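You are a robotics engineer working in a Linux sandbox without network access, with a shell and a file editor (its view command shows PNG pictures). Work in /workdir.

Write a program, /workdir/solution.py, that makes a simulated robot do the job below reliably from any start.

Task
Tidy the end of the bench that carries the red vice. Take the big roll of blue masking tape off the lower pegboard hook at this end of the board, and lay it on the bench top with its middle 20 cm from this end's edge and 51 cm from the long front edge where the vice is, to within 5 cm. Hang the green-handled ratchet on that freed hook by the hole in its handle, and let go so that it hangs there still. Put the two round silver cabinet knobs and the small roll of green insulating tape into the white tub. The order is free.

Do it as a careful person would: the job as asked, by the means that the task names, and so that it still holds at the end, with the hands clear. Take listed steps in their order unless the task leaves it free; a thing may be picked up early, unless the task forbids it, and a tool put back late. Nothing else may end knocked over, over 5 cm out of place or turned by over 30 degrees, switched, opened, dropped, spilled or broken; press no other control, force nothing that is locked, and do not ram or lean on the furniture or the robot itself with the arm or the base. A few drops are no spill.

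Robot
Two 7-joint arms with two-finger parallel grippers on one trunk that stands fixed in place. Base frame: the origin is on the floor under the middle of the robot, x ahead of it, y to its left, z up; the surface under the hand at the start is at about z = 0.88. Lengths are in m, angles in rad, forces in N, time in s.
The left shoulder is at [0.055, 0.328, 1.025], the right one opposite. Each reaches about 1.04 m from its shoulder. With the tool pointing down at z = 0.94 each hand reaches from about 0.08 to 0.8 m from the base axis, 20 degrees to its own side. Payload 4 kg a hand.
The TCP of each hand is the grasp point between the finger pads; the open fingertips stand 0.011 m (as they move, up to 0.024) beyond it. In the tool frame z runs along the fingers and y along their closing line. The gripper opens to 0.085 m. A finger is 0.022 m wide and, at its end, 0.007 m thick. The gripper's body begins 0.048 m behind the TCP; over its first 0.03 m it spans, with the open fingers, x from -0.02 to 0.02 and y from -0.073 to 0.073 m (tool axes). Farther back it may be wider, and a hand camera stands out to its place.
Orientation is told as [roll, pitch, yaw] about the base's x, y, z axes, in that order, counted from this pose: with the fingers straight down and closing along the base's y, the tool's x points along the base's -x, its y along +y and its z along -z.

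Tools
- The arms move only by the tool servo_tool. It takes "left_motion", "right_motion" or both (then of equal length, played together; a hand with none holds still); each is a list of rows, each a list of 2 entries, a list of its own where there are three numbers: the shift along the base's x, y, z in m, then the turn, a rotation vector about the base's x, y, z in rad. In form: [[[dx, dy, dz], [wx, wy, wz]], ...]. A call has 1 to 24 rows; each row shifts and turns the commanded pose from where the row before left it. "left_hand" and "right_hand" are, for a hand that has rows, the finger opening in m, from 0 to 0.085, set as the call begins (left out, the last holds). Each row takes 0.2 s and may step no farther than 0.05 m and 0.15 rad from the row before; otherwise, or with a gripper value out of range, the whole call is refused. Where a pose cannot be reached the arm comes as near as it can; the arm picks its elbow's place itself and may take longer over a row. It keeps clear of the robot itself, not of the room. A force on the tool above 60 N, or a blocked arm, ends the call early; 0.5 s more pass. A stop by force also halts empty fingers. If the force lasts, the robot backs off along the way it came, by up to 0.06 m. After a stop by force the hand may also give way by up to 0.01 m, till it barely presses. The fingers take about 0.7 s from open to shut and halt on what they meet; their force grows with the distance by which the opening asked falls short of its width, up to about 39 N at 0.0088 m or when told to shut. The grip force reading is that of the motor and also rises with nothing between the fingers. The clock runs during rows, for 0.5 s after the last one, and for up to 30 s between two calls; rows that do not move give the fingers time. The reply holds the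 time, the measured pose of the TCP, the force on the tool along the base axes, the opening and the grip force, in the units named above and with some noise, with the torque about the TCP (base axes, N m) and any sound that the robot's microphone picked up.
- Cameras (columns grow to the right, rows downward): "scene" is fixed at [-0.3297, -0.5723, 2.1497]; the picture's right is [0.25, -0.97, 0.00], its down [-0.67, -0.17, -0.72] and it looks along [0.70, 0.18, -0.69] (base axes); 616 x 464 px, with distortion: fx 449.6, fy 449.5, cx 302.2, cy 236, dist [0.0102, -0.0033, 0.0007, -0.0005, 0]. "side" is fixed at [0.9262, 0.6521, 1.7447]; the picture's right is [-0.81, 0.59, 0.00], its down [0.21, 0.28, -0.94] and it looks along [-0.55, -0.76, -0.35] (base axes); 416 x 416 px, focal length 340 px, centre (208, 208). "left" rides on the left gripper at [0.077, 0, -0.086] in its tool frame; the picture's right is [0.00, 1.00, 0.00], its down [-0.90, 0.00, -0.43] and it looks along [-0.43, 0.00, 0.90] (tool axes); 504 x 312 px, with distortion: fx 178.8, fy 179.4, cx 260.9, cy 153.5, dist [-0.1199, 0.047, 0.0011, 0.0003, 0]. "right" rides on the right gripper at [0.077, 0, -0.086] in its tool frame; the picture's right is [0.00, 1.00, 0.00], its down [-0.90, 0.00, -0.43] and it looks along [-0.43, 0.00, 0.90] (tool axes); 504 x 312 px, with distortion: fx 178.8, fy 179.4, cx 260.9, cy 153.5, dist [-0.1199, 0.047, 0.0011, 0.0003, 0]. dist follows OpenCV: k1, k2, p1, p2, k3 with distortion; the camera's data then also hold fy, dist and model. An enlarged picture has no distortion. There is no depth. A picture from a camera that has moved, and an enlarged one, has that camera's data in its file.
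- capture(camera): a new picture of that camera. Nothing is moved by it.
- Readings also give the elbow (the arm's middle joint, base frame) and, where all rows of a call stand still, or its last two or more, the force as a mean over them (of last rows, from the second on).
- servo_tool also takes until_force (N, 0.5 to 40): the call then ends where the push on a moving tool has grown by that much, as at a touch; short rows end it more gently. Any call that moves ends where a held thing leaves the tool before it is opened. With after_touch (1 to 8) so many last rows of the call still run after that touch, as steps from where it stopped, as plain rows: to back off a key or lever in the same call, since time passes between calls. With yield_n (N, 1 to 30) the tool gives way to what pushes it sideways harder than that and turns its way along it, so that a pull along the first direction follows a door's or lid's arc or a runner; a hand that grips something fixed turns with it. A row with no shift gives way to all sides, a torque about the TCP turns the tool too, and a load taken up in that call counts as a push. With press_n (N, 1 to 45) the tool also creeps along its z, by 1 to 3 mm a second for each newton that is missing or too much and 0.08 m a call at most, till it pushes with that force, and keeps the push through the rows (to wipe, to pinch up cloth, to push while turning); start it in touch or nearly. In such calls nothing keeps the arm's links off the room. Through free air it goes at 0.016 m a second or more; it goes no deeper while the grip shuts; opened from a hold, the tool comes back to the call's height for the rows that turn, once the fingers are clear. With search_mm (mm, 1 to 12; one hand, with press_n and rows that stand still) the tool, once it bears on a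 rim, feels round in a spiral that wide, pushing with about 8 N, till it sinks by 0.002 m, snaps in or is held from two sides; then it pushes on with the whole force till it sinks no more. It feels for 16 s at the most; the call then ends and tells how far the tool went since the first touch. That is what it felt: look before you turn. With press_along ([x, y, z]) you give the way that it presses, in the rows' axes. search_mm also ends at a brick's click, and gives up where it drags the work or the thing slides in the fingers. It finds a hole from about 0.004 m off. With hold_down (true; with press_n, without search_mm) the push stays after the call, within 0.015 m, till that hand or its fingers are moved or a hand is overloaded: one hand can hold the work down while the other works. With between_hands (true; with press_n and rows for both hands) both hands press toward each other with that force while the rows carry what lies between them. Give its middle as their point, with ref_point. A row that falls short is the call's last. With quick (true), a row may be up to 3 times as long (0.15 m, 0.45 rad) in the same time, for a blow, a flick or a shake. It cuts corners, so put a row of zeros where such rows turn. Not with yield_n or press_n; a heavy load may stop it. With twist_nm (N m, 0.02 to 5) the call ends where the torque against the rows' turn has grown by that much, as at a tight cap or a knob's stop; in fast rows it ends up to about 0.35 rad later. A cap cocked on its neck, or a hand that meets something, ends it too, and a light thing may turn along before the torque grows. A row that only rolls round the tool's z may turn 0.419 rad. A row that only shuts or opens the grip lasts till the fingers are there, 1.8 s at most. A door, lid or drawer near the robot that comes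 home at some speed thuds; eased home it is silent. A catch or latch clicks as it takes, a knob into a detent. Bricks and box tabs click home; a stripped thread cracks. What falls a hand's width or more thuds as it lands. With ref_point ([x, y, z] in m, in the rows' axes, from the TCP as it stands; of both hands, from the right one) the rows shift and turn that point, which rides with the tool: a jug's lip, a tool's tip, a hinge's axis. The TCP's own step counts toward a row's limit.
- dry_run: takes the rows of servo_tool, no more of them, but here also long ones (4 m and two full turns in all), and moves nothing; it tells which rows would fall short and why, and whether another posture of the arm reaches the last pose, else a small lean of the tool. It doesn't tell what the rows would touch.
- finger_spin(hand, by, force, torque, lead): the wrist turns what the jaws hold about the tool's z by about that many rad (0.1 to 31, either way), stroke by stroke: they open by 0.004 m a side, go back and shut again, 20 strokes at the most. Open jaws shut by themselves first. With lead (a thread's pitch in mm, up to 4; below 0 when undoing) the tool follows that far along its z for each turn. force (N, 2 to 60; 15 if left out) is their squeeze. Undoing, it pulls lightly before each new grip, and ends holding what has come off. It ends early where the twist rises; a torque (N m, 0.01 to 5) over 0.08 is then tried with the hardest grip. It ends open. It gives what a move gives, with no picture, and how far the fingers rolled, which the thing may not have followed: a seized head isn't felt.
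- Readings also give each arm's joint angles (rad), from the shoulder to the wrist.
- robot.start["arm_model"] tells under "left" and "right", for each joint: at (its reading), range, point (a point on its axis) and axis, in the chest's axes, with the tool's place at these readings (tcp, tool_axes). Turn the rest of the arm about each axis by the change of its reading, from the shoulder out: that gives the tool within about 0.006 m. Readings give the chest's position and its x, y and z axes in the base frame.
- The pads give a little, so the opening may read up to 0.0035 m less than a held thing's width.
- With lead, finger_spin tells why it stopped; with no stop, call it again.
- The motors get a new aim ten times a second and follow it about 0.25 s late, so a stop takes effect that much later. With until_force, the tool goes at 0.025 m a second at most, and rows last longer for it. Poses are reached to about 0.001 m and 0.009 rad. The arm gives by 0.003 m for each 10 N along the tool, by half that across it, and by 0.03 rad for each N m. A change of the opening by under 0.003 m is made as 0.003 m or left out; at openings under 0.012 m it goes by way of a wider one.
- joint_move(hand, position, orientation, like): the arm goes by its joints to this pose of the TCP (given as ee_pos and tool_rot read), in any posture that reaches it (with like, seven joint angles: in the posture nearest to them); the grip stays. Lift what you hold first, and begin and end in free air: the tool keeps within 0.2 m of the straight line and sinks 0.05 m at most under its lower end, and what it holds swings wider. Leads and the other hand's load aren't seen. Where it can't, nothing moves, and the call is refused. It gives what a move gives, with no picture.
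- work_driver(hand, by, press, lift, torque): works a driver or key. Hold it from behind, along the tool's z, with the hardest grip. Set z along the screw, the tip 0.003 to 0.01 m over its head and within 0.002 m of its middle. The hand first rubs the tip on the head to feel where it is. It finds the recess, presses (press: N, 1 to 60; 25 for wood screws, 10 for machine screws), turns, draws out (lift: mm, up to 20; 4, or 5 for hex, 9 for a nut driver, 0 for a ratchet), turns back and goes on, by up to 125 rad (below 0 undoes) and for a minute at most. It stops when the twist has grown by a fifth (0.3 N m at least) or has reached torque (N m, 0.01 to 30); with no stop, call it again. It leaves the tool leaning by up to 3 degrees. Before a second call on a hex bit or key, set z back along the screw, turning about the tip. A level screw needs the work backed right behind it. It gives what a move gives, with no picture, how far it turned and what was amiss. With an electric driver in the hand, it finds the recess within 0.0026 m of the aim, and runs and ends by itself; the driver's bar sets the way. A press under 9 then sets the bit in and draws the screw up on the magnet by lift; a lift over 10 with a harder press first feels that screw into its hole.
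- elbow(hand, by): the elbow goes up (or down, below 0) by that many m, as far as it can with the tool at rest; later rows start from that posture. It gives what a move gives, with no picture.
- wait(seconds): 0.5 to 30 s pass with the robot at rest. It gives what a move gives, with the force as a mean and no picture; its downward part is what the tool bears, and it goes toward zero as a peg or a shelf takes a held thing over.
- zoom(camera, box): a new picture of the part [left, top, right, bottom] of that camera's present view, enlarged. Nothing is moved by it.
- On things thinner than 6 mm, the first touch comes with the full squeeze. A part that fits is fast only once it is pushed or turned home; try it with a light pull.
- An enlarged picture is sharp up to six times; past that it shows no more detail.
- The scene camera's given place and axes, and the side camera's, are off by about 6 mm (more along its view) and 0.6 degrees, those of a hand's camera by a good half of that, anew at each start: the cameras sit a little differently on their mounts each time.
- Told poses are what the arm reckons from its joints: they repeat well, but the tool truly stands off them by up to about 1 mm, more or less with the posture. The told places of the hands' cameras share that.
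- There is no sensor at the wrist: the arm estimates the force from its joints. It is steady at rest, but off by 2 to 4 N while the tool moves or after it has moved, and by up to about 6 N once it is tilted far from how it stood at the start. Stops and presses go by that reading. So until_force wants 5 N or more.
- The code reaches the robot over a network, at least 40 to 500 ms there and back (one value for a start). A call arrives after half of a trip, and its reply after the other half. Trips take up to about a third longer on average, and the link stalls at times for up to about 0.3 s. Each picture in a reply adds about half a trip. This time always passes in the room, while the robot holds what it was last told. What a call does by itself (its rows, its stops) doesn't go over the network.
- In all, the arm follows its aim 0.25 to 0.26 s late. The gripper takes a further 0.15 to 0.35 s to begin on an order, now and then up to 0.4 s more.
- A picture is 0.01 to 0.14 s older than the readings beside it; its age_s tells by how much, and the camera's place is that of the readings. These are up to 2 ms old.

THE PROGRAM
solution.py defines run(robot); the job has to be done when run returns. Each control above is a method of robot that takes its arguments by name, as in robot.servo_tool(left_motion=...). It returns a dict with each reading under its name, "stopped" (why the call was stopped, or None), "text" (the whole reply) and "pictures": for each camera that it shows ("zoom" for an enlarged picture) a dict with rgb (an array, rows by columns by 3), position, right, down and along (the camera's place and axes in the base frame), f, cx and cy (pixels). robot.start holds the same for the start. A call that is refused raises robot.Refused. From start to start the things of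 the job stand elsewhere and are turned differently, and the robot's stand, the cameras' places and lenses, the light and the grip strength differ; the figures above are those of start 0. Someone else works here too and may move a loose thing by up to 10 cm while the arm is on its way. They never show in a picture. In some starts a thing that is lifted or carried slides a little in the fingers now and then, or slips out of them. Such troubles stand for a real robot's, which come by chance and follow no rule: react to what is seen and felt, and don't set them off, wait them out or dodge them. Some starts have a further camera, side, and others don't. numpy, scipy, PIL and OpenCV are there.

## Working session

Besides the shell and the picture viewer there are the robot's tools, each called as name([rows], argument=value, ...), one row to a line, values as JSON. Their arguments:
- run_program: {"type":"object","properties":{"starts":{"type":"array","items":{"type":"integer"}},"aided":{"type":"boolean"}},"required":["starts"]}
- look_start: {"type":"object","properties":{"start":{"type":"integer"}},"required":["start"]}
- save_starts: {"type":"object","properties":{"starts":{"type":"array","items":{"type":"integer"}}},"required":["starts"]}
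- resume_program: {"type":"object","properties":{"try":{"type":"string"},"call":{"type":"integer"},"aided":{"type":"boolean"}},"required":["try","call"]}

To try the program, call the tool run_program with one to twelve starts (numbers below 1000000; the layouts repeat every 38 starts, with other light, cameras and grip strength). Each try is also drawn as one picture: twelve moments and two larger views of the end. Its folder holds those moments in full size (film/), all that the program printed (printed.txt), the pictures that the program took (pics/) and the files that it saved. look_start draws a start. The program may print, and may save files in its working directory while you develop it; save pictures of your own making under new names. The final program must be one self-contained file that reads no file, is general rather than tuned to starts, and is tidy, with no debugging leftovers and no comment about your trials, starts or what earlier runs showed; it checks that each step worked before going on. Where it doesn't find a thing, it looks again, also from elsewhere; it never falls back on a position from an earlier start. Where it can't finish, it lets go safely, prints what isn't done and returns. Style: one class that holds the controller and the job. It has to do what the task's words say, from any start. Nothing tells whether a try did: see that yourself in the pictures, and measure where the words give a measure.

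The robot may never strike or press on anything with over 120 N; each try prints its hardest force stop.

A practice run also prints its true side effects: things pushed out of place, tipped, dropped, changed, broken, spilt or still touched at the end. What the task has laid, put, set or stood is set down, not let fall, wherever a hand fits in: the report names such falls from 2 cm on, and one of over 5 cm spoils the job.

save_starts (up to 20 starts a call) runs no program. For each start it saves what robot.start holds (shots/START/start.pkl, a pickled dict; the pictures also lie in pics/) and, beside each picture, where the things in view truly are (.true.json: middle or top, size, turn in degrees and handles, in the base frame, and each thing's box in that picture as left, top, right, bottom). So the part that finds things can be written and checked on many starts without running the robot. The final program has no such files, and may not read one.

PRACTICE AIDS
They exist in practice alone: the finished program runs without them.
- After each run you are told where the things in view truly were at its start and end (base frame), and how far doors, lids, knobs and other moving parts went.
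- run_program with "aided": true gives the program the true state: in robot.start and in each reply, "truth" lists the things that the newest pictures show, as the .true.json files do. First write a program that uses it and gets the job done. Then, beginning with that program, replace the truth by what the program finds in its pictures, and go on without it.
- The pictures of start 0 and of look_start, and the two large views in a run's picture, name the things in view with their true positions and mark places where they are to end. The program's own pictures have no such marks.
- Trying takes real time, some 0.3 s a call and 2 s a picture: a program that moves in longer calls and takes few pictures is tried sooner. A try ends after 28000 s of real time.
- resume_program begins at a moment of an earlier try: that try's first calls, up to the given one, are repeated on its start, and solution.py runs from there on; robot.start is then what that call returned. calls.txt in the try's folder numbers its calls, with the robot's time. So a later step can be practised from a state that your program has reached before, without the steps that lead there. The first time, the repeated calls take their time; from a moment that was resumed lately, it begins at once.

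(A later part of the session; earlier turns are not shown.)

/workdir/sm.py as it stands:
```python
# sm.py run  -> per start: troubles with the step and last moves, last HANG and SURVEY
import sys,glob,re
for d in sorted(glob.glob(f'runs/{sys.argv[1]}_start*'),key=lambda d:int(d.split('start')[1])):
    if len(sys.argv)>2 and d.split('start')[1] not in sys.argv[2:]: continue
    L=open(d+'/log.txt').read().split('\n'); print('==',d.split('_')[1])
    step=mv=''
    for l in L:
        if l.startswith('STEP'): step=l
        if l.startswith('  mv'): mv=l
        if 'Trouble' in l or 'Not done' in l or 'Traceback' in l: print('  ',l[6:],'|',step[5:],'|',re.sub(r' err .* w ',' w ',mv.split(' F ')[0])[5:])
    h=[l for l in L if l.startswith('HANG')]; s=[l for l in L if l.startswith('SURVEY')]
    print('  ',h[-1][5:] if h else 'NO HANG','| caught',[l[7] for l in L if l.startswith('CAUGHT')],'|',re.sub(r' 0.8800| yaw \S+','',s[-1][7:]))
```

run_program(starts=[212,220,222,213,20,29,207,14,21,34,24,5])

```text
start 212: the program ran to its end; ended at 481 s after 198 calls; force stops 0; side effects: none; picture: runs/064_start212/film.png
truly, at the start (base frame, m): masking tape middle [0.402, -0.844, 1.591], turned -11.0 degrees; ratchet middle [0.433, -0.55, 0.896], turned -131.0 degrees; bottom right pegboard hook top [0.402, -0.811, 1.629], turned 180.0 degrees; insulating tape middle [0.504, -0.29, 0.889], turned -81.0 degrees; weighing tub inside top [0.64, -0.321, 0.883], turned 9.0 degrees; cabinet knob middle [0.549, -0.58, 0.892], turned 104.0 degrees; cabinet knob middle [0.228, -0.251, 0.892], turned 168.0 degrees; vice jaw middle [0.34, -0.147, 0.958], slid to 0.0 (shut 0.0, open 0.064); vice screw handle middle [0.316, -0.057, 0.93], turned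 to 0.0 degrees (shut 0.0, open 3840.0); weighing tub middle [0.64, -0.321, 0.905], turned 9.0 degrees; bench grinder wheels middle [0.77, -0.48, 1.005], turned to 0.0 degrees (shut 0.0, open 180.0)
truly, at the end (base frame, m): 
truly, parts that move: vice jaw slides from 0 (shut) to 64 (open) mm: 0 at the start, 0 to 0 on the way, 0 at the end; vice screw handle turns from 0 (shut) to 3840 (open) degrees: 0 at the start, 0 to 0 on the way, 0 at the end; bench grinder wheels turns from 0 (shut) to 180 (open) degrees: 0 at the start, 0 to 0 on the way, 0 at the end; bench grinder switch turns from -7 (shut) to 7 (open) degrees: -7 at the start, -7 to -7 on the way, -7 at the end
Trouble: the tape slipped from the fingers.
Trouble: the knob slipped from the fingers.
The job is done.

start 220: the program ran to its end; ended at 506 s after 198 calls; force stops 0; side effects: none; picture: runs/064_start220/film.png
truly, at the start (base frame, m): masking tape middle [0.402, -0.794, 1.591], turned -11.0 degrees; ratchet middle [0.359, -0.478, 0.896], turned 40.0 degrees; bottom right pegboard hook top [0.402, -0.761, 1.629], turned 180.0 degrees; insulating tape middle [0.519, -0.224, 0.889], turned 87.0 degrees; weighing tub inside top [0.68, -0.271, 0.883], turned -25.0 degrees; cabinet knob middle [0.558, -0.407, 0.892], turned 66.0 degrees; cabinet knob middle [0.261, -0.26, 0.892], turned -169.0 degrees; vice jaw middle [0.34, -0.097, 0.958], slid to 0.0 (shut 0.0, open 0.064); vice screw handle middle [0.316, -0.007, 0.93], turned to 0.0 degrees (shut 0.0, open 3840.0); weighing tub middle [0.68, -0.271, 0.905], turned -25.0 degrees; bench grinder wheels middle [0.77, -0.43, 1.005], turned to 0.0 degrees (shut 0.0, open 180.0)
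truly, at the end (base frame, m): masking tape middle [0.398, -0.621, 0.892], turned -74.0 degrees; ratchet middle [0.391, -0.667, 1.573], turned 91.0 degrees; bottom right pegboard hook top [0.402, -0.761, 1.629], turned 180.0 degrees; insulating tape middle [0.694, -0.296, 0.893], turned -176.0 degrees; weighing tub inside top [0.68, -0.271, 0.883], turned -25.0 degrees; cabinet knob middle [0.692, -0.247, 0.896], turned -90.0 degrees; cabinet knob middle [0.65, -0.239, 0.896], turned 157.0 degrees; vice jaw middle [0.34, -0.097, 0.958], slid to 0.0 (shut 0.0, open 0.064); weighing tub middle [0.68, -0.271, 0.905], turned -25.0 degrees; bench grinder wheels middle [0.77, -0.43, 1.005], turned to 0.0 degrees (shut 0.0, open 180.0); vice screw handle middle [0.316, -0.007, 0.93], turned to 0.0 degrees (shut 0.0, open 3840.0); bench grinder switch middle [0.77, -0.355, 0.908], turned to -7.0 degrees (shut -7.0, open 7.0)
truly, parts that move: vice jaw slides from 0 (shut) to 64 (open) mm: 0 at the start, 0 to 0 on the way, 0 at the end; vice screw handle turns from 0 (shut) to 3840 (open) degrees: 0 at the start, 0 to 0 on the way, 0 at the end; bench grinder wheels turns from 0 (shut) to 180 (open) degrees: 0 at the start, 0 to 0 on the way, 0 at the end; bench grinder switch turns from -7 (shut) to 7 (open) degrees: -7 at the start, -7 to -7 on the way, -7 at the end
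Trouble: the tape slipped from the fingers.
Trouble: the knob slipped from the fingers.
The job is done.

start 222: the program ran to its end; ended at 547 s after 195 calls; force stops 0; side effects: none; picture: runs/064_start222/film.png
truly, at the start (base frame, m): masking tape middle [0.402, -0.794, 1.591], turned -11.0 degrees; ratchet middle [0.523, -0.574, 0.896], turned 103.0 degrees; bottom right pegboard hook top [0.402, -0.761, 1.629], turned 180.0 degrees; insulating tape middle [0.699, -0.142, 0.889], turned 109.0 degrees; weighing tub inside top [0.604, -0.298, 0.883], turned 122.0 degrees; cabinet knob middle [0.272, -0.492, 0.892], turned -83.0 degrees; cabinet knob middle [0.421, -0.314, 0.892], turned 98.0 degrees; vice jaw middle [0.34, -0.097, 0.958], slid to 0.0 (shut 0.0, open 0.064); weighing tub middle [0.604, -0.298, 0.905], turned 122.0 degrees; vice screw handle middle [0.316, -0.007, 0.93], turned to 0.0 degrees (shut 0.0, open 3840.0); bench grinder wheels middle [0.77, -0.43, 1.005], turned to 0.0 degrees (shut 0.0, open 180.0)
truly, at the end (base frame, m): masking tape middle [0.397, -0.621, 0.892], turned -76.0 degrees; ratchet middle [0.389, -0.667, 1.573], turned 92.0 degrees; bottom right pegboard hook top [0.402, -0.761, 1.629], turned 180.0 degrees; insulating tape middle [0.6, -0.313, 0.893], turned 77.0 degrees; weighing tub inside top [0.601, -0.294, 0.883], turned 123.0 degrees; cabinet knob middle [0.613, -0.248, 0.896], turned 37.0 degrees; cabinet knob middle [0.58, -0.265, 0.896], turned -96.0 degrees; weighing tub middle [0.601, -0.294, 0.905], turned 123.0 degrees; vice jaw middle [0.34, -0.097, 0.958], slid to 0.0 (shut 0.0, open 0.064); bench grinder wheels middle [0.77, -0.43, 1.005], turned to 0.0 degrees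 (shut 0.0, open 180.0); vice screw handle middle [0.316, -0.007, 0.93], turned to 0.0 degrees (shut 0.0, open 3840.0); bench grinder switch middle [0.77, -0.355, 0.908], turned to -7.0 degrees (shut -7.0, open 7.0)
truly, parts that move: vice jaw slides from 0 (shut) to 64 (open) mm: 0 at the start, 0 to 0 on the way, 0 at the end; vice screw handle turns from 0 (shut) to 3840 (open) degrees: 0 at the start, 0 to 0 on the way, 0 at the end; bench grinder wheels turns from 0 (shut) to 180 (open) degrees: 0 at the start, 0 to 0 on the way, 0 at the end; bench grinder switch turns from -7 (shut) to 7 (open) degrees: -7 at the start, -7 to -7 on the way, -7 at the end
Trouble: the fingers did not shut on the tape.
Trouble: the tape slipped from the fingers.
The job is done.

start 213: the program ran to its end; ended at 392 s after 161 calls; force stops 0; side effects: none; picture: runs/064_start213/film.png
truly, at the start (base frame, m): masking tape middle [0.402, -0.794, 1.591], turned -11.0 degrees; ratchet middle [0.381, -0.49, 0.896], turned 18.0 degrees; bottom right pegboard hook top [0.402, -0.761, 1.629], turned 180.0 degrees; insulating tape middle [0.444, -0.198, 0.889], turned 133.0 degrees; weighing tub inside top [0.467, -0.343, 0.883], turned 83.0 degrees; cabinet knob middle [0.283, -0.572, 0.892], turned -91.0 degrees; cabinet knob middle [0.238, -0.5, 0.892], turned 15.0 degrees; weighing tub middle [0.467, -0.343, 0.905], turned 83.0 degrees; vice jaw middle [0.34, -0.097, 0.958], slid to 0.0 (shut 0.0, open 0.064); vice screw handle middle [0.316, -0.007, 0.93], turned to 0.0 degrees (shut 0.0, open 3840.0); bench grinder wheels middle [0.77, -0.43, 1.005], turned to 0.0 degrees (shut 0.0, open 180.0)
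truly, at the end (base frame, m): masking tape middle [0.397, -0.621, 0.892], turned -74.0 degrees; ratchet middle [0.39, -0.666, 1.574], turned 92.0 degrees; bottom right pegboard hook top [0.402, -0.761, 1.629], turned 180.0 degrees; insulating tape middle [0.45, -0.366, 0.893], turned -173.0 degrees; weighing tub inside top [0.467, -0.343, 0.883], turned 83.0 degrees; cabinet knob middle [0.493, -0.326, 0.896], turned 5.0 degrees; cabinet knob middle [0.46, -0.309, 0.896], turned -41.0 degrees; weighing tub middle [0.467, -0.343, 0.905], turned 83.0 degrees; vice jaw middle [0.34, -0.097, 0.958], slid to 0.0 (shut 0.0, open 0.064); bench grinder wheels middle [0.77, -0.43, 1.005], turned to 0.0 degrees (shut 0.0, open 180.0); vice screw handle middle [0.316, -0.007, 0.93], turned to 0.0 degrees (shut 0.0, open 3840.0); bench grinder switch middle [0.77, -0.355, 0.908], turned to -7.0 degrees (shut -7.0, open 7.0)
truly, parts that move: vice jaw slides from 0 (shut) to 64 (open) mm: 0 at the start, 0 to 0 on the way, 0 at the end; vice screw handle turns from 0 (shut) to 3840 (open) degrees: 0 at the start, 0 to 0 on the way, 0 at the end; bench grinder wheels turns from 0 (shut) to 180 (open) degrees: 0 at the start, 0 to 0 on the way, 0 at the end; bench grinder switch turns from -7 (shut) to 7 (open) degrees: -7 at the start, -7 to -7 on the way, -7 at the end
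Trouble: the ratchet slipped from the fingers.
The job is done.

start 20: the program ran to its end; ended at 460 s after 193 calls; force stops 0; side effects: none; picture: runs/064_start20/film.png
truly, at the start (base frame, m): masking tape middle [0.402, -0.844, 1.591], turned -11.0 degrees; ratchet middle [0.306, -0.481, 0.896], turned 28.0 degrees; bottom right pegboard hook top [0.402, -0.811, 1.629], turned 180.0 degrees; insulating tape middle [0.436, -0.295, 0.889], turned 60.0 degrees; weighing tub inside top [0.584, -0.373, 0.883], turned 12.0 degrees; cabinet knob middle [0.559, -0.569, 0.892], turned -47.0 degrees; cabinet knob middle [0.222, -0.601, 0.892], turned -45.0 degrees; vice jaw middle [0.34, -0.147, 0.958], slid to 0.0 (shut 0.0, open 0.064); weighing tub middle [0.584, -0.373, 0.905], turned 12.0 degrees; vice screw handle middle [0.316, -0.057, 0.93], turned to 0.0 degrees (shut 0.0, open 3840.0); bench grinder wheels middle [0.77, -0.48, 1.005], turned to 0.0 degrees (shut 0.0, open 180.0)
truly, at the end (base frame, m): masking tape middle [0.399, -0.667, 0.892], turned -71.0 degrees; ratchet middle [0.391, -0.717, 1.573], turned 90.0 degrees; bottom right pegboard hook top [0.402, -0.811, 1.629], turned 180.0 degrees; insulating tape middle [0.594, -0.325, 0.893], turned 168.0 degrees; weighing tub inside top [0.575, -0.343, 0.883], turned -1.0 degrees; cabinet knob middle [0.575, -0.375, 0.896], turned 156.0 degrees; cabinet knob middle [0.541, -0.333, 0.896], turned 58.0 degrees; weighing tub middle [0.575, -0.343, 0.905], turned -1.0 degrees; vice jaw middle [0.34, -0.147, 0.958], slid to 0.0 (shut 0.0, open 0.064); bench grinder wheels middle [0.77, -0.48, 1.005], turned to 0.0 degrees (shut 0.0, open 180.0); vice screw handle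 middle [0.316, -0.057, 0.93], turned to 0.0 degrees (shut 0.0, open 3840.0); bench grinder switch middle [0.77, -0.405, 0.908], turned to -7.0 degrees (shut -7.0, open 7.0)
truly, parts that move: vice jaw slides from 0 (shut) to 64 (open) mm: 0 at the start, 0 to 0 on the way, 0 at the end; vice screw handle turns from 0 (shut) to 3840 (open) degrees: 0 at the start, 0 to 0 on the way, 0 at the end; bench grinder wheels turns from 0 (shut) to 180 (open) degrees: 0 at the start, 0 to 0 on the way, 0 at the end; bench grinder switch turns from -7 (shut) to 7 (open) degrees: -7 at the start, -7 to -7 on the way, -7 at the end
Trouble: the ratchet slipped from the fingers.
The job is done.

start 29: the program ran to its end; ended at 663 s after 274 calls; force stops 0; side effects: none; picture: runs/064_start29/film.png
truly, at the start (base frame, m): masking tape middle [0.402, -0.794, 1.591], turned -11.0 degrees; ratchet middle [0.38, -0.457, 0.896], turned 0.0 degrees; bottom right pegboard hook top [0.402, -0.761, 1.629], turned 180.0 degrees; insulating tape middle [0.656, -0.224, 0.889], turned 13.0 degrees; weighing tub inside top [0.523, -0.305, 0.883], turned -16.0 degrees; cabinet knob middle [0.23, -0.417, 0.892], turned 96.0 degrees; cabinet knob middle [0.368, -0.534, 0.892], turned 146.0 degrees; weighing tub middle [0.523, -0.305, 0.905], turned -16.0 degrees; vice jaw middle [0.34, -0.097, 0.958], slid to 0.0 (shut 0.0, open 0.064); vice screw handle middle [0.316, -0.007, 0.93], turned to 0.0 degrees (shut 0.0, open 3840.0); bench grinder wheels middle [0.77, -0.43, 1.005], turned to 0.0 degrees (shut 0.0, open 180.0)
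truly, at the end (base frame, m): masking tape middle [0.398, -0.618, 0.892], turned -72.0 degrees; ratchet middle [0.389, -0.667, 1.573], turned 91.0 degrees; bottom right pegboard hook top [0.402, -0.761, 1.629], turned 180.0 degrees; insulating tape middle [0.497, -0.311, 0.893], turned -44.0 degrees; weighing tub inside top [0.523, -0.305, 0.883], turned -16.0 degrees; cabinet knob middle [0.559, -0.314, 0.896], turned -162.0 degrees; cabinet knob middle [0.527, -0.276, 0.896], turned 118.0 degrees; weighing tub middle [0.523, -0.305, 0.905], turned -16.0 degrees; vice jaw middle [0.34, -0.097, 0.958], slid to 0.0 (shut 0.0, open 0.064); bench grinder wheels middle [0.77, -0.43, 1.005], turned to 0.0 degrees (shut 0.0, open 180.0); vice screw handle middle [0.316, -0.007, 0.93], turned to 0.0 degrees (shut 0.0, open 3840.0); bench grinder switch middle [0.77, -0.355, 0.908], turned to -7.0 degrees (shut -7.0, open 7.0)
truly, parts that move: vice jaw slides from 0 (shut) to 64 (open) mm: 0 at the start, 0 to 0 on the way, 0 at the end; vice screw handle turns from 0 (shut) to 3840 (open) degrees: 0 at the start, 0 to 0 on the way, 0 at the end; bench grinder wheels turns from 0 (shut) to 180 (open) degrees: 0 at the start, 0 to 0 on the way, 0 at the end; bench grinder switch turns from -7 (shut) to 7 (open) degrees: -7 at the start, -7 to -7 on the way, -7 at the end
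Trouble: the knob slipped from the fingers.
Trouble: the knob slipped from the fingers.
Trouble: the ratchet slipped from the fingers.
Trouble: the ratchet slipped from the fingers.
Trouble: the knob slipped from the fingers.
The job is done.

start 207: the program ran to its end; ended at 357 s after 146 calls; force stops 0; side effects: none; picture: runs/064_start207/film.png
truly, at the start (base frame, m): masking tape middle [0.352, -0.844, 1.591], turned -11.0 degrees; ratchet middle [0.472, -0.416, 0.896], turned 13.0 degrees; bottom right pegboard hook top [0.352, -0.811, 1.629], turned 180.0 degrees; insulating tape middle [0.601, -0.215, 0.889], turned 126.0 degrees; weighing tub inside top [0.501, -0.614, 0.883], turned 82.0 degrees; cabinet knob middle [0.209, -0.506, 0.892], turned -134.0 degrees; cabinet knob middle [0.213, -0.42, 0.892], turned 126.0 degrees; vice jaw middle [0.29, -0.147, 0.958], slid to 0.0 (shut 0.0, open 0.064); vice screw handle middle [0.266, -0.057, 0.93], turned to 0.0 degrees (shut 0.0, open 3840.0); weighing tub middle [0.501, -0.614, 0.905], turned 82.0 degrees; bench grinder wheels middle [0.72, -0.48, 1.005], turned to 0.0 degrees (shut 0.0, open 180.0); bench grinder switch middle [0.72, -0.405, 0.908], turned to -7.0 degrees (shut -7.0, open 7.0)
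truly, at the end (base frame, m): masking tape middle [0.35, -0.669, 0.892], turned -73.0 degrees; ratchet middle [0.34, -0.717, 1.573], turned 91.0 degrees; bottom right pegboard hook top [0.352, -0.811, 1.629], turned 180.0 degrees; insulating tape middle [0.489, -0.587, 0.893], turned -13.0 degrees; weighing tub inside top [0.501, -0.614, 0.883], turned 82.0 degrees; cabinet knob middle [0.532, -0.618, 0.896], turned -57.0 degrees; cabinet knob middle [0.481, -0.646, 0.896], turned 108.0 degrees; vice jaw middle [0.29, -0.147, 0.958], slid to 0.0 (shut 0.0, open 0.064); bench grinder wheels middle [0.72, -0.48, 1.005], turned to 0.0 degrees (shut 0.0, open 180.0); weighing tub middle [0.501, -0.614, 0.905], turned 82.0 degrees; bench grinder switch middle [0.72, -0.405, 0.908], turned to -7.0 degrees (shut -7.0, open 7.0); vice screw handle middle [0.266, -0.057, 0.93], turned to 0.0 degrees (shut 0.0, open 3840.0)
truly, parts that move: vice jaw slides from 0 (shut) to 64 (open) mm: 0 at the start, 0 to 0 on the way, 0 at the end; vice screw handle turns from 0 (shut) to 3840 (open) degrees: 0 at the start, 0 to 0 on the way, 0 at the end; bench grinder wheels turns from 0 (shut) to 180 (open) degrees: 0 at the start, 0 to 0 on the way, 0 at the end; bench grinder switch turns from -7 (shut) to 7 (open) degrees: -7 at the start, -7 to -7 on the way, -7 at the end
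The job is done.

start 14: the program ran to its end; ended at 330 s after 143 calls; force stops 0; side effects: none; picture: runs/064_start14/film.png
truly, at the start (base frame, m): masking tape middle [0.402, -0.794, 1.591], turned -11.0 degrees; ratchet middle [0.385, -0.551, 0.896], turned 172.0 degrees; bottom right pegboard hook top [0.402, -0.761, 1.629], turned 180.0 degrees; insulating tape middle [0.438, -0.23, 0.889], turned 70.0 degrees; weighing tub inside top [0.483, -0.384, 0.883], turned -105.0 degrees; cabinet knob middle [0.555, -0.537, 0.892], turned -141.0 degrees; cabinet knob middle [0.308, -0.408, 0.892], turned 123.0 degrees; weighing tub middle [0.483, -0.384, 0.905], turned -105.0 degrees; vice jaw middle [0.34, -0.097, 0.958], slid to 0.0 (shut 0.0, open 0.064); vice screw handle middle [0.316, -0.007, 0.93], turned to 0.0 degrees (shut 0.0, open 3840.0); bench grinder wheels middle [0.77, -0.43, 1.005], turned to 0.0 degrees (shut 0.0, open 180.0)
truly, at the end (base frame, m): 
truly, parts that move: vice jaw slides from 0 (shut) to 64 (open) mm: 0 at the start, 0 to 0 on the way, 0 at the end; vice screw handle turns from 0 (shut) to 3840 (open) degrees: 0 at the start, 0 to 0 on the way, 0 at the end; bench grinder wheels turns from 0 (shut) to 180 (open) degrees: 0 at the start, 0 to 0 on the way, 0 at the end; bench grinder switch turns from -7 (shut) to 7 (open) degrees: -7 at the start, -7 to -7 on the way, -7 at the end
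The job is done.

start 21: the program ran to its end; ended at 326 s after 143 calls; force stops 0; side effects: none; picture: runs/064_start21/film.png
truly, at the start (base frame, m): masking tape middle [0.402, -0.794, 1.591], turned -11.0 degrees; ratchet middle [0.462, -0.505, 0.896], turned 22.0 degrees; bottom right pegboard hook top [0.402, -0.761, 1.629], turned 180.0 degrees; insulating tape middle [0.494, -0.165, 0.889], turned -46.0 degrees; weighing tub inside top [0.48, -0.358, 0.883], turned -27.0 degrees; cabinet knob middle [0.25, -0.402, 0.892], turned -26.0 degrees; cabinet knob middle [0.234, -0.581, 0.892], turned -162.0 degrees; weighing tub middle [0.48, -0.358, 0.905], turned -27.0 degrees; vice jaw middle [0.34, -0.097, 0.958], slid to 0.0 (shut 0.0, open 0.064); vice screw handle middle [0.316, -0.007, 0.93], turned to 0.0 degrees (shut 0.0, open 3840.0); bench grinder wheels middle [0.77, -0.43, 1.005], turned to 0.0 degrees (shut 0.0, open 180.0)
truly, at the end (base frame, m): masking tape middle [0.397, -0.619, 0.892], turned -72.0 degrees; ratchet middle [0.389, -0.667, 1.573], turned 91.0 degrees; bottom right pegboard hook top [0.402, -0.761, 1.629], turned 180.0 degrees; insulating tape middle [0.509, -0.357, 0.893], turned -117.0 degrees; weighing tub inside top [0.48, -0.358, 0.883], turned -27.0 degrees; cabinet knob middle [0.449, -0.376, 0.896], turned -89.0 degrees; cabinet knob middle [0.453, -0.334, 0.896], turned -87.0 degrees; weighing tub middle [0.48, -0.358, 0.905], turned -27.0 degrees; vice jaw middle [0.34, -0.097, 0.958], slid to 0.0 (shut 0.0, open 0.064); bench grinder wheels middle [0.77, -0.43, 1.005], turned to 0.0 degrees (shut 0.0, open 180.0); vice screw handle middle [0.316, -0.007, 0.93], turned to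 0.0 degrees (shut 0.0, open 3840.0); bench grinder switch middle [0.77, -0.355, 0.908], turned to -7.0 degrees (shut -7.0, open 7.0)
truly, parts that move: vice jaw slides from 0 (shut) to 64 (open) mm: 0 at the start, 0 to 0 on the way, 0 at the end; vice screw handle turns from 0 (shut) to 3840 (open) degrees: 0 at the start, 0 to 0 on the way, 0 at the end; bench grinder wheels turns from 0 (shut) to 180 (open) degrees: 0 at the start, 0 to 0 on the way, 0 at the end; bench grinder switch turns from -7 (shut) to 7 (open) degrees: -7 at the start, -7 to -7 on the way, -7 at the end
The job is done.

start 34: the program ran to its end; ended at 372 s after 144 calls; force stops 0; side effects: none; picture: runs/064_start34/film.png
truly, at the start (base frame, m): masking tape middle [0.402, -0.794, 1.591], turned -11.0 degrees; ratchet middle [0.301, -0.548, 0.896], turned 7.0 degrees; bottom right pegboard hook top [0.402, -0.761, 1.629], turned 180.0 degrees; insulating tape middle [0.459, -0.24, 0.889], turned 68.0 degrees; weighing tub inside top [0.49, -0.499, 0.883], turned -112.0 degrees; cabinet knob middle [0.264, -0.325, 0.892], turned -101.0 degrees; cabinet knob middle [0.261, -0.403, 0.892], turned 78.0 degrees; vice jaw middle [0.34, -0.097, 0.958], slid to 0.0 (shut 0.0, open 0.064); weighing tub middle [0.49, -0.499, 0.905], turned -112.0 degrees; vice screw handle middle [0.316, -0.007, 0.93], turned to 0.0 degrees (shut 0.0, open 3840.0); bench grinder wheels middle [0.77, -0.43, 1.005], turned to 0.0 degrees (shut 0.0, open 180.0)
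truly, at the end (base frame, m): masking tape middle [0.398, -0.622, 0.892], turned -12.0 degrees; ratchet middle [0.391, -0.667, 1.573], turned 90.0 degrees; bottom right pegboard hook top [0.402, -0.761, 1.629], turned 180.0 degrees; insulating tape middle [0.487, -0.468, 0.893], turned 74.0 degrees; weighing tub inside top [0.49, -0.499, 0.883], turned -112.0 degrees; cabinet knob middle [0.47, -0.527, 0.896], turned -129.0 degrees; cabinet knob middle [0.519, -0.511, 0.896], turned 118.0 degrees; weighing tub middle [0.49, -0.499, 0.905], turned -112.0 degrees; vice jaw middle [0.34, -0.097, 0.958], slid to 0.0 (shut 0.0, open 0.064); bench grinder wheels middle [0.77, -0.43, 1.005], turned to 0.0 degrees (shut 0.0, open 180.0); vice screw handle middle [0.316, -0.007, 0.93], turned to 0.0 degrees (shut 0.0, open 3840.0); bench grinder switch middle [0.77, -0.355, 0.908], turned to -7.0 degrees (shut -7.0, open 7.0)
truly, parts that move: vice jaw slides from 0 (shut) to 64 (open) mm: 0 at the start, 0 to 0 on the way, 0 at the end; vice screw handle turns from 0 (shut) to 3840 (open) degrees: 0 at the start, 0 to 0 on the way, 0 at the end; bench grinder wheels turns from 0 (shut) to 180 (open) degrees: 0 at the start, 0 to 0 on the way, 0 at the end; bench grinder switch turns from -7 (shut) to 7 (open) degrees: -7 at the start, -7 to -7 on the way, -7 at the end
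The job is done.

start 24: the program ran to its end; ended at 666 s after 262 calls; force stops 0; side effects: none; picture: runs/064_start24/film.png
truly, at the start (base frame, m): masking tape middle [0.352, -0.844, 1.591], turned -11.0 degrees; ratchet middle [0.47, -0.573, 0.896], turned -25.0 degrees; bottom right pegboard hook top [0.352, -0.811, 1.629], turned 180.0 degrees; insulating tape middle [0.386, -0.202, 0.889], turned -55.0 degrees; weighing tub inside top [0.58, -0.364, 0.883], turned 12.0 degrees; cabinet knob middle [0.371, -0.347, 0.892], turned 85.0 degrees; cabinet knob middle [0.279, -0.551, 0.892], turned -117.0 degrees; vice jaw middle [0.29, -0.147, 0.958], slid to 0.0 (shut 0.0, open 0.064); weighing tub middle [0.58, -0.364, 0.905], turned 12.0 degrees; vice screw handle middle [0.266, -0.057, 0.93], turned to 0.0 degrees (shut 0.0, open 3840.0); bench grinder wheels middle [0.72, -0.48, 1.005], turned to 0.0 degrees (shut 0.0, open 180.0); bench grinder switch middle [0.72, -0.405, 0.908], turned to -7.0 degrees (shut -7.0, open 7.0)
truly, at the end (base frame, m): masking tape middle [0.349, -0.668, 0.892], turned -91.0 degrees; ratchet middle [0.341, -0.717, 1.573], turned 91.0 degrees; bottom right pegboard hook top [0.352, -0.811, 1.629], turned 180.0 degrees; insulating tape middle [0.6, -0.351, 0.893], turned 24.0 degrees; weighing tub inside top [0.577, -0.347, 0.883], turned 9.0 degrees; cabinet knob middle [0.538, -0.34, 0.896], turned 36.0 degrees; cabinet knob middle [0.562, -0.318, 0.896], turned 79.0 degrees; weighing tub middle [0.577, -0.347, 0.905], turned 9.0 degrees; vice jaw middle [0.29, -0.147, 0.958], slid to 0.0 (shut 0.0, open 0.064); bench grinder wheels middle [0.72, -0.48, 1.005], turned to 0.0 degrees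 (shut 0.0, open 180.0); bench grinder switch middle [0.72, -0.405, 0.908], turned to -7.0 degrees (shut -7.0, open 7.0); vice screw handle middle [0.266, -0.057, 0.93], turned to 0.0 degrees (shut 0.0, open 3840.0)
truly, parts that move: vice jaw slides from 0 (shut) to 64 (open) mm: 0 at the start, 0 to 0 on the way, 0 at the end; vice screw handle turns from 0 (shut) to 3840 (open) degrees: 0 at the start, 0 to 0 on the way, 0 at the end; bench grinder wheels turns from 0 (shut) to 180 (open) degrees: 0 at the start, 0 to 0 on the way, 0 at the end; bench grinder switch turns from -7 (shut) to 7 (open) degrees: -7 at the start, -7 to -7 on the way, -7 at the end
Trouble: the fingers did not shut on the tape.
Trouble: the tape slipped from the fingers.
Trouble: the knob slipped from the fingers.
The job is done.

start 5: the program ran to its end; ended at 579 s after 227 calls; force stops 0; side effects: none; picture: runs/064_start5/film.png
truly, at the start (base frame, m): masking tape middle [0.402, -0.794, 1.591], turned -11.0 degrees; ratchet middle [0.545, -0.515, 0.896], turned 28.0 degrees; bottom right pegboard hook top [0.402, -0.761, 1.629], turned 180.0 degrees; insulating tape middle [0.61, -0.148, 0.889], turned -99.0 degrees; weighing tub inside top [0.51, -0.286, 0.883], turned -106.0 degrees; cabinet knob middle [0.431, -0.173, 0.892], turned 84.0 degrees; cabinet knob middle [0.254, -0.299, 0.892], turned -80.0 degrees; weighing tub middle [0.51, -0.286, 0.905], turned -106.0 degrees; vice jaw middle [0.34, -0.097, 0.958], slid to 0.0 (shut 0.0, open 0.064); vice screw handle middle [0.316, -0.007, 0.93], turned to 0.0 degrees (shut 0.0, open 3840.0); bench grinder wheels middle [0.77, -0.43, 1.005], turned to 0.0 degrees (shut 0.0, open 180.0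)
truly, at the end (base frame, m): masking tape middle [0.399, -0.618, 0.892], turned -72.0 degrees; ratchet middle [0.389, -0.667, 1.573], turned 91.0 degrees; bottom right pegboard hook top [0.402, -0.761, 1.629], turned 180.0 degrees; insulating tape middle [0.488, -0.304, 0.893], turned -87.0 degrees; weighing tub inside top [0.51, -0.286, 0.883], turned -106.0 degrees; cabinet knob middle [0.5, -0.249, 0.896], turned -1.0 degrees; cabinet knob middle [0.539, -0.274, 0.896], turned -76.0 degrees; weighing tub middle [0.51, -0.286, 0.905], turned -106.0 degrees; vice jaw middle [0.34, -0.097, 0.958], slid to 0.0 (shut 0.0, open 0.064); bench grinder wheels middle [0.77, -0.43, 1.005], turned to 0.0 degrees (shut 0.0, open 180.0); vice screw handle middle [0.316, -0.007, 0.93], turned to 0.0 degrees (shut 0.0, open 3840.0); bench grinder switch middle [0.77, -0.355, 0.908], turned to -7.0 degrees (shut -7.0, open 7.0)
truly, parts that move: vice jaw slides from 0 (shut) to 64 (open) mm: 0 at the start, 0 to 0 on the way, 0 at the end; vice screw handle turns from 0 (shut) to 3840 (open) degrees: 0 at the start, 0 to 0 on the way, 0 at the end; bench grinder wheels turns from 0 (shut) to 180 (open) degrees: 0 at the start, 0 to 0 on the way, 0 at the end; bench grinder switch turns from -7 (shut) to 7 (open) degrees: -7 at the start, -7 to -7 on the way, -7 at the end
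Trouble: the ratchet slipped from the fingers.
Trouble: the ratchet is not where it was seen before.
Trouble: the ratchet slipped from the fingers.
The job is done.
```

```bash
cd /workdir; python3 sm.py 064; python3 slides.py 64; grep -h -E "^(HOLE|CAUGHT)" runs/064_start*/log.txt | tr '\n' ' ' | sed 's/CAUGHT/\nCAUGHT/g'
```

```text
== start5
   Trouble: the ratchet slipped from the fingers. | put  t 209.3 | t=218.4 (0.5063 -0.5683 0.9286) hlb [-90.0, -17.0, 0.0] w 0.0
   Trouble: the ratchet is not where it was seen before. | pick ratchet t 313.9 | t=316.7 (0.5045 -0.4769 0.9612) hlb [-90.0, 55.0, 0.0] w 0.0396
   Trouble: the ratchet slipped from the fingers. | pick ratchet t 402.4 | t=414.3 (0.5046 -0.4872 0.9456) hlb [-90.0, 55.0, -0.0] w 0.0
   view 68 score 1.11 hole [ -0.3  -4.9 -15.6] swing 1 | caught ['T'] | corner (0.1990 -0.1110) tub(0.5088 -0.2860) roll(0.3958 -0.6177) tub: ['tape', 'knob', 'knob']
== start14
   view 35 score 1.10 hole [ -0.3  -6.3 -14.2] swing 1 | caught ['T'] | corner (0.2010 -0.1110) tub(0.4832 -0.3840) roll(0.3990 -0.6210) tub: ['tape', 'knob', 'knob']
== start20
   Trouble: the ratchet slipped from the fingers. | thread  t 292.9 | t=294.1 (0.4928 -0.5284 1.0870) hlb [-89.0, 60.0, -0.0] w 0.0
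   view 50 score 1.07 hole [ -3.7  -6.3 -14.2] swing -1 | caught ['T'] | corner (0.2010 -0.1590) tub(0.5751 -0.3420) roll(0.4000 -0.6660) tub: ['tape', 'knob', 'knob']
== start21
   view 35 score 1.04 hole [ -0.3  -4.9 -15.6] swing 1 | caught ['T'] | corner (0.1990 -0.1110) tub(0.4801 -0.3588) roll(0.3966 -0.6197) tub: ['tape', 'knob', 'knob']
== start24
   Trouble: the fingers did not shut on the tape. | pick tape t 65.1 | t=107.5 (0.4542 -0.2135 0.9994) hlb [-30.0, -34.0, 0.0] w 0.0299
   Trouble: the tape slipped from the fingers. | pick tape t 139.8 | t=182.4 (0.4566 -0.2548 0.9716) hlb [24.0, -34.0, 0.0] w 0.0
   Trouble: the knob slipped from the fingers. | put  t 297.6 | t=303.1 (0.4913 -0.3175 1.0017) hlb [86.0, -0.0, 0.0] w 0.0
   view 82 score 0.99 hole [ -0.3  -6.3 -14.2] swing 1 | caught ['T'] | corner (0.1510 -0.1590) tub(0.5772 -0.3460) roll(0.3487 -0.6670) tub: ['tape', 'knob', 'knob']
== start29
   Trouble: the knob slipped from the fingers. | pick knob t 94.0 | t=116.1 (0.2383 -0.4294 0.9658) hlb [-60.0, -11.0, 0.0] w 0.0
   Trouble: the knob slipped from the fingers. | pick knob t 194.2 | t=212.9 (0.2396 -0.4362 0.9676) hlb [-61.0, -11.0, 1.0] w 0.0
   Trouble: the ratchet slipped from the fingers. | pick ratchet t 247.1 | t=278.2 (0.4093 -0.4565 1.0058) hlb [-1.0, -0.0, 0.0] w 0.0
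   Trouble: the ratchet slipped from the fingers. | put  t 345.3 | t=353.7 (0.5075 -0.5587 0.9566) hlb [90.0, 0.0, 0.0] w 0.0
   Trouble: the knob slipped from the fingers. | put  t 517.7 | t=523.4 (0.4350 -0.3539 1.0116) hlb [69.0, -11.0, 0.0] w 0.0
   view 74 score 1.04 hole [ -0.3  -6.3 -14.2] swing 1 | caught ['T'] | corner (0.2010 -0.1110) tub(0.5249 -0.3055) roll(0.3987 -0.6180) tub: ['tape', 'knob', 'knob']
== start34
   view 35 score 1.06 hole [ -3.7  -6.3 -14.2] swing -1 | caught ['T'] | corner (0.2010 -0.1110) tub(0.4907 -0.4979) roll(0.3990 -0.6210) tub: ['tape', 'knob', 'knob']
== start207
   view 35 score 1.05 hole [ -0.3  -4.9 -15.6] swing 1 | caught ['T'] | corner (0.1510 -0.1610) tub(0.5006 -0.6140) roll(0.3503 -0.6692) tub: ['tape', 'knob', 'knob']
== start212
   Trouble: the tape slipped from the fingers. | pick tape t 30.2 | t=71.7 (0.4911 -0.3339 1.0061) hlb [-75.0, -20.0, 0.0] w 0.0
   Trouble: the knob slipped from the fingers. | pick knob t 202.9 | t=223.1 (0.5487 -0.5819 1.0047) hlb [-126.0, -0.0, 0.0] w 0.0
   view 57 score 1.08 hole [ -0.3  -6.3 -14.2] swing 1 | caught ['T'] | corner (0.2010 -0.1610) tub(0.6404 -0.3208) roll(0.3988 -0.6700) tub: ['tape', 'knob', 'knob']
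== start213
   Trouble: the ratchet slipped from the fingers. | put  t 191.2 | t=196.0 (0.5028 -0.5931 1.0048) hlb [-90.0, -0.0, 0.0] w 0.0
   view 44 score 1.15 hole [ -0.3  -6.3 -14.2] swing 1 | caught ['T'] | corner (0.1990 -0.1110) tub(0.4670 -0.3442) roll(0.3970 -0.6210) tub: ['tape', 'knob', 'knob']
== start220
   Trouble: the tape slipped from the fingers. | pick tape t 33.4 | t=76.8 (0.5511 -0.2165 1.0090) hlb [-30.0, -12.0, -0.0] w 0.0
   Trouble: the knob slipped from the fingers. | pick knob t 175.9 | t=198.2 (0.5253 -0.4267 0.9793) hlb [-145.0, -23.0, 0.0] w 0.0
   view 57 score 1.06 hole [ -0.3  -6.3 -14.2] swing 1 | caught ['T'] | corner (0.1990 -0.1110) tub(0.6784 -0.2707) roll(0.3974 -0.6201) tub: ['tape', 'knob', 'knob']
== start222
   Trouble: the fingers did not shut on the tape. | pick tape t 75.0 | t=119.0 (0.6549 -0.0889 0.9974) hlb [-30.0, 35.0, -0.0] w 0.03
   Trouble: the tape slipped from the fingers. | pick tape t 158.4 | t=200.8 (0.7299 -0.1779 0.9759) hlb [-42.0, 34.0, -0.0] w 0.0
   view 57 score 1.06 hole [ -2.3  -6.3 -14.2] swing 1 | caught ['T'] | corner (0.2010 -0.1110) tub(0.6019 -0.2931) roll(0.3968 -0.6213) tub: ['tape', 'knob', 'knob']
064_start14 tape 16.8@z30/l-0.0 16.3@z130/l0.0 16.3@z133/l-0.0 16.3@z33/l-0.0
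064_start20 knob 31.6@z27/l-23.0 31.6@z117/l-23.0 30.8@z133/l-23.0 30.8@z40/l-23.0
064_start20 ratchet 15.2@z25/l55.0 15.2@z82/l55.0 0.0@z207/l60.0
064_start21 tape 16.5@z29/l-0.0 16.0@z130/l-0.0 16.0@z132/l-0.0 16.0@z37/l-0.0
064_start21 knob 31.6@z23/l-0.0 31.6@z123/l-0.0 31.1@z137/l-0.0 31.1@z37/l-0.0
064_start21 unhook_roll  19.6@z708/l110.0 19.3@z744/l110.0 18.8@z123/l20.0 18.8@z27/l20.0
064_start212 tape 18.5@z32/l-20.0 0.0@z126/l-20.0
064_start212 knob 31.2@z24/l-0.0 0.0@z125/l-0.0
064_start212 unhook_roll  18.5@z706/l110.0 18.5@z745/l110.0 18.5@z123/l20.0 17.9@z31/l20.0
064_start213 ratchet 16.1@z24/l0.0 16.1@z125/l0.0 0.0@z125/l-0.0
064_start213 unhook_roll  18.5@z706/l110.0 18.5@z743/l110.0 17.9@z124/l20.0 17.9@z31/l21.0
064_start220 tape 17.7@z31/l-12.0 0.0@z129/l-12.0
064_start220 tape 16.8@z31/l-12.0 16.5@z128/l-12.0 15.9@z132/l-11.0 16.5@z38/l-11.0
064_start220 knob 30.9@z25/l-23.0 0.0@z99/l-23.0
064_start222 tape 15.1@z36/l34.0 0.0@z96/l34.0
064_start222 tape 15.1@z36/l34.0 15.1@z119/l34.0 14.0@z134/l34.0 14.0@z51/l34.0
064_start24 tape 14.8@z36/l-35.0 0.0@z92/l-34.0
064_start24 tape 14.8@z35/l-34.0 14.8@z118/l-34.0 13.5@z122/l-34.0 12.5@z47/l-34.0
064_start24 knob 31.7@z23/l0.0 31.7@z121/l0.0 0.0@z122/l-0.0
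064_start24 unhook_roll  18.5@z707/l110.0 18.5@z745/l110.0 17.7@z125/l20.0 17.7@z31/l20.0
064_start29 knob 31.2@z25/l-11.0 0.0@z86/l-11.0
064_start29 knob 31.2@z25/l-11.0 0.0@z88/l-11.0
064_start29 ratchet 15.7@z26/l-0.0 0.0@z126/l-0.0
064_start29 ratchet 15.7@z25/l0.0 15.7@z126/l0.0 15.7@z124/l0.0 0.0@z77/l0.0
064_start29 knob 32.0@z25/l-11.0 32.0@z122/l-11.0 0.0@z132/l-11.0
064_start29 knob 31.7@z25/l-12.0 31.7@z123/l-12.0 31.2@z136/l-12.0 31.2@z38/l-12.0
064_start34 tape 16.6@z29/l0.0 17.6@z130/l0.0 16.6@z132/l1.0 16.6@z34/l0.0
064_start5 ratchet 15.6@z29/l-17.0 15.6@z129/l-17.0 15.6@z124/l-17.0 0.0@z49/l-17.0
064_start5 ratchet 15.6@z24/l55.0 0.0@z66/l55.0
Counter({'knob': 29, 'ratchet': 28, 'tape': 18, 'unhook_roll ': 12, 'fallen knob': 1})

CAUGHT True -2.5 HOLE [-0.1 -8.4  1.5] HOLE [  0.4 -18.7   3.4] 
CAUGHT True 0.3 HOLE [ 0.5 -9.2  0.1] HOLE [  1.2 -17.8   1. ] 
CAUGHT True -1.1 HOLE [-0.4 -8.4 -0.4] HOLE [ -0.7 -16.4   2. ] 
CAUGHT True 0.6 HOLE [  0.4 -10.1   0.3] HOLE [ -0.6 -15.4   1.3] 
CAUGHT True 0.2 HOLE [-1.3 -9.9 -1.1] HOLE [  0.8 -16.1   0.6] 
CAUGHT True -1.0 HOLE [ 0.2 -8.6  0.7] HOLE [  0.  -16.    1.6] 
CAUGHT True -0.6 HOLE [ -0.3 -11.1   1.2] HOLE [  0.7 -16.4   2.3] 
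CAUGHT True -0.1 HOLE [-2.1 -8.4  1.6] HOLE [ -0.2 -17.7   0.8] 
CAUGHT True 0.6 HOLE [ 1.1 -6.6 -0.9] HOLE [  0.5 -16.    1.2] 
CAUGHT True 0.1 HOLE [  0.2 -12.6   0.6] HOLE [ -0.6 -16.2   2.1] 
CAUGHT True -0.9 HOLE [ 0.1 -9.7  0. ] HOLE [ -0.7 -15.7   0.9] 
CAUGHT True 0.1 HOLE [  0.4 -10.6   1.3] HOLE [ -0.5 -15.6   1.2] 
```

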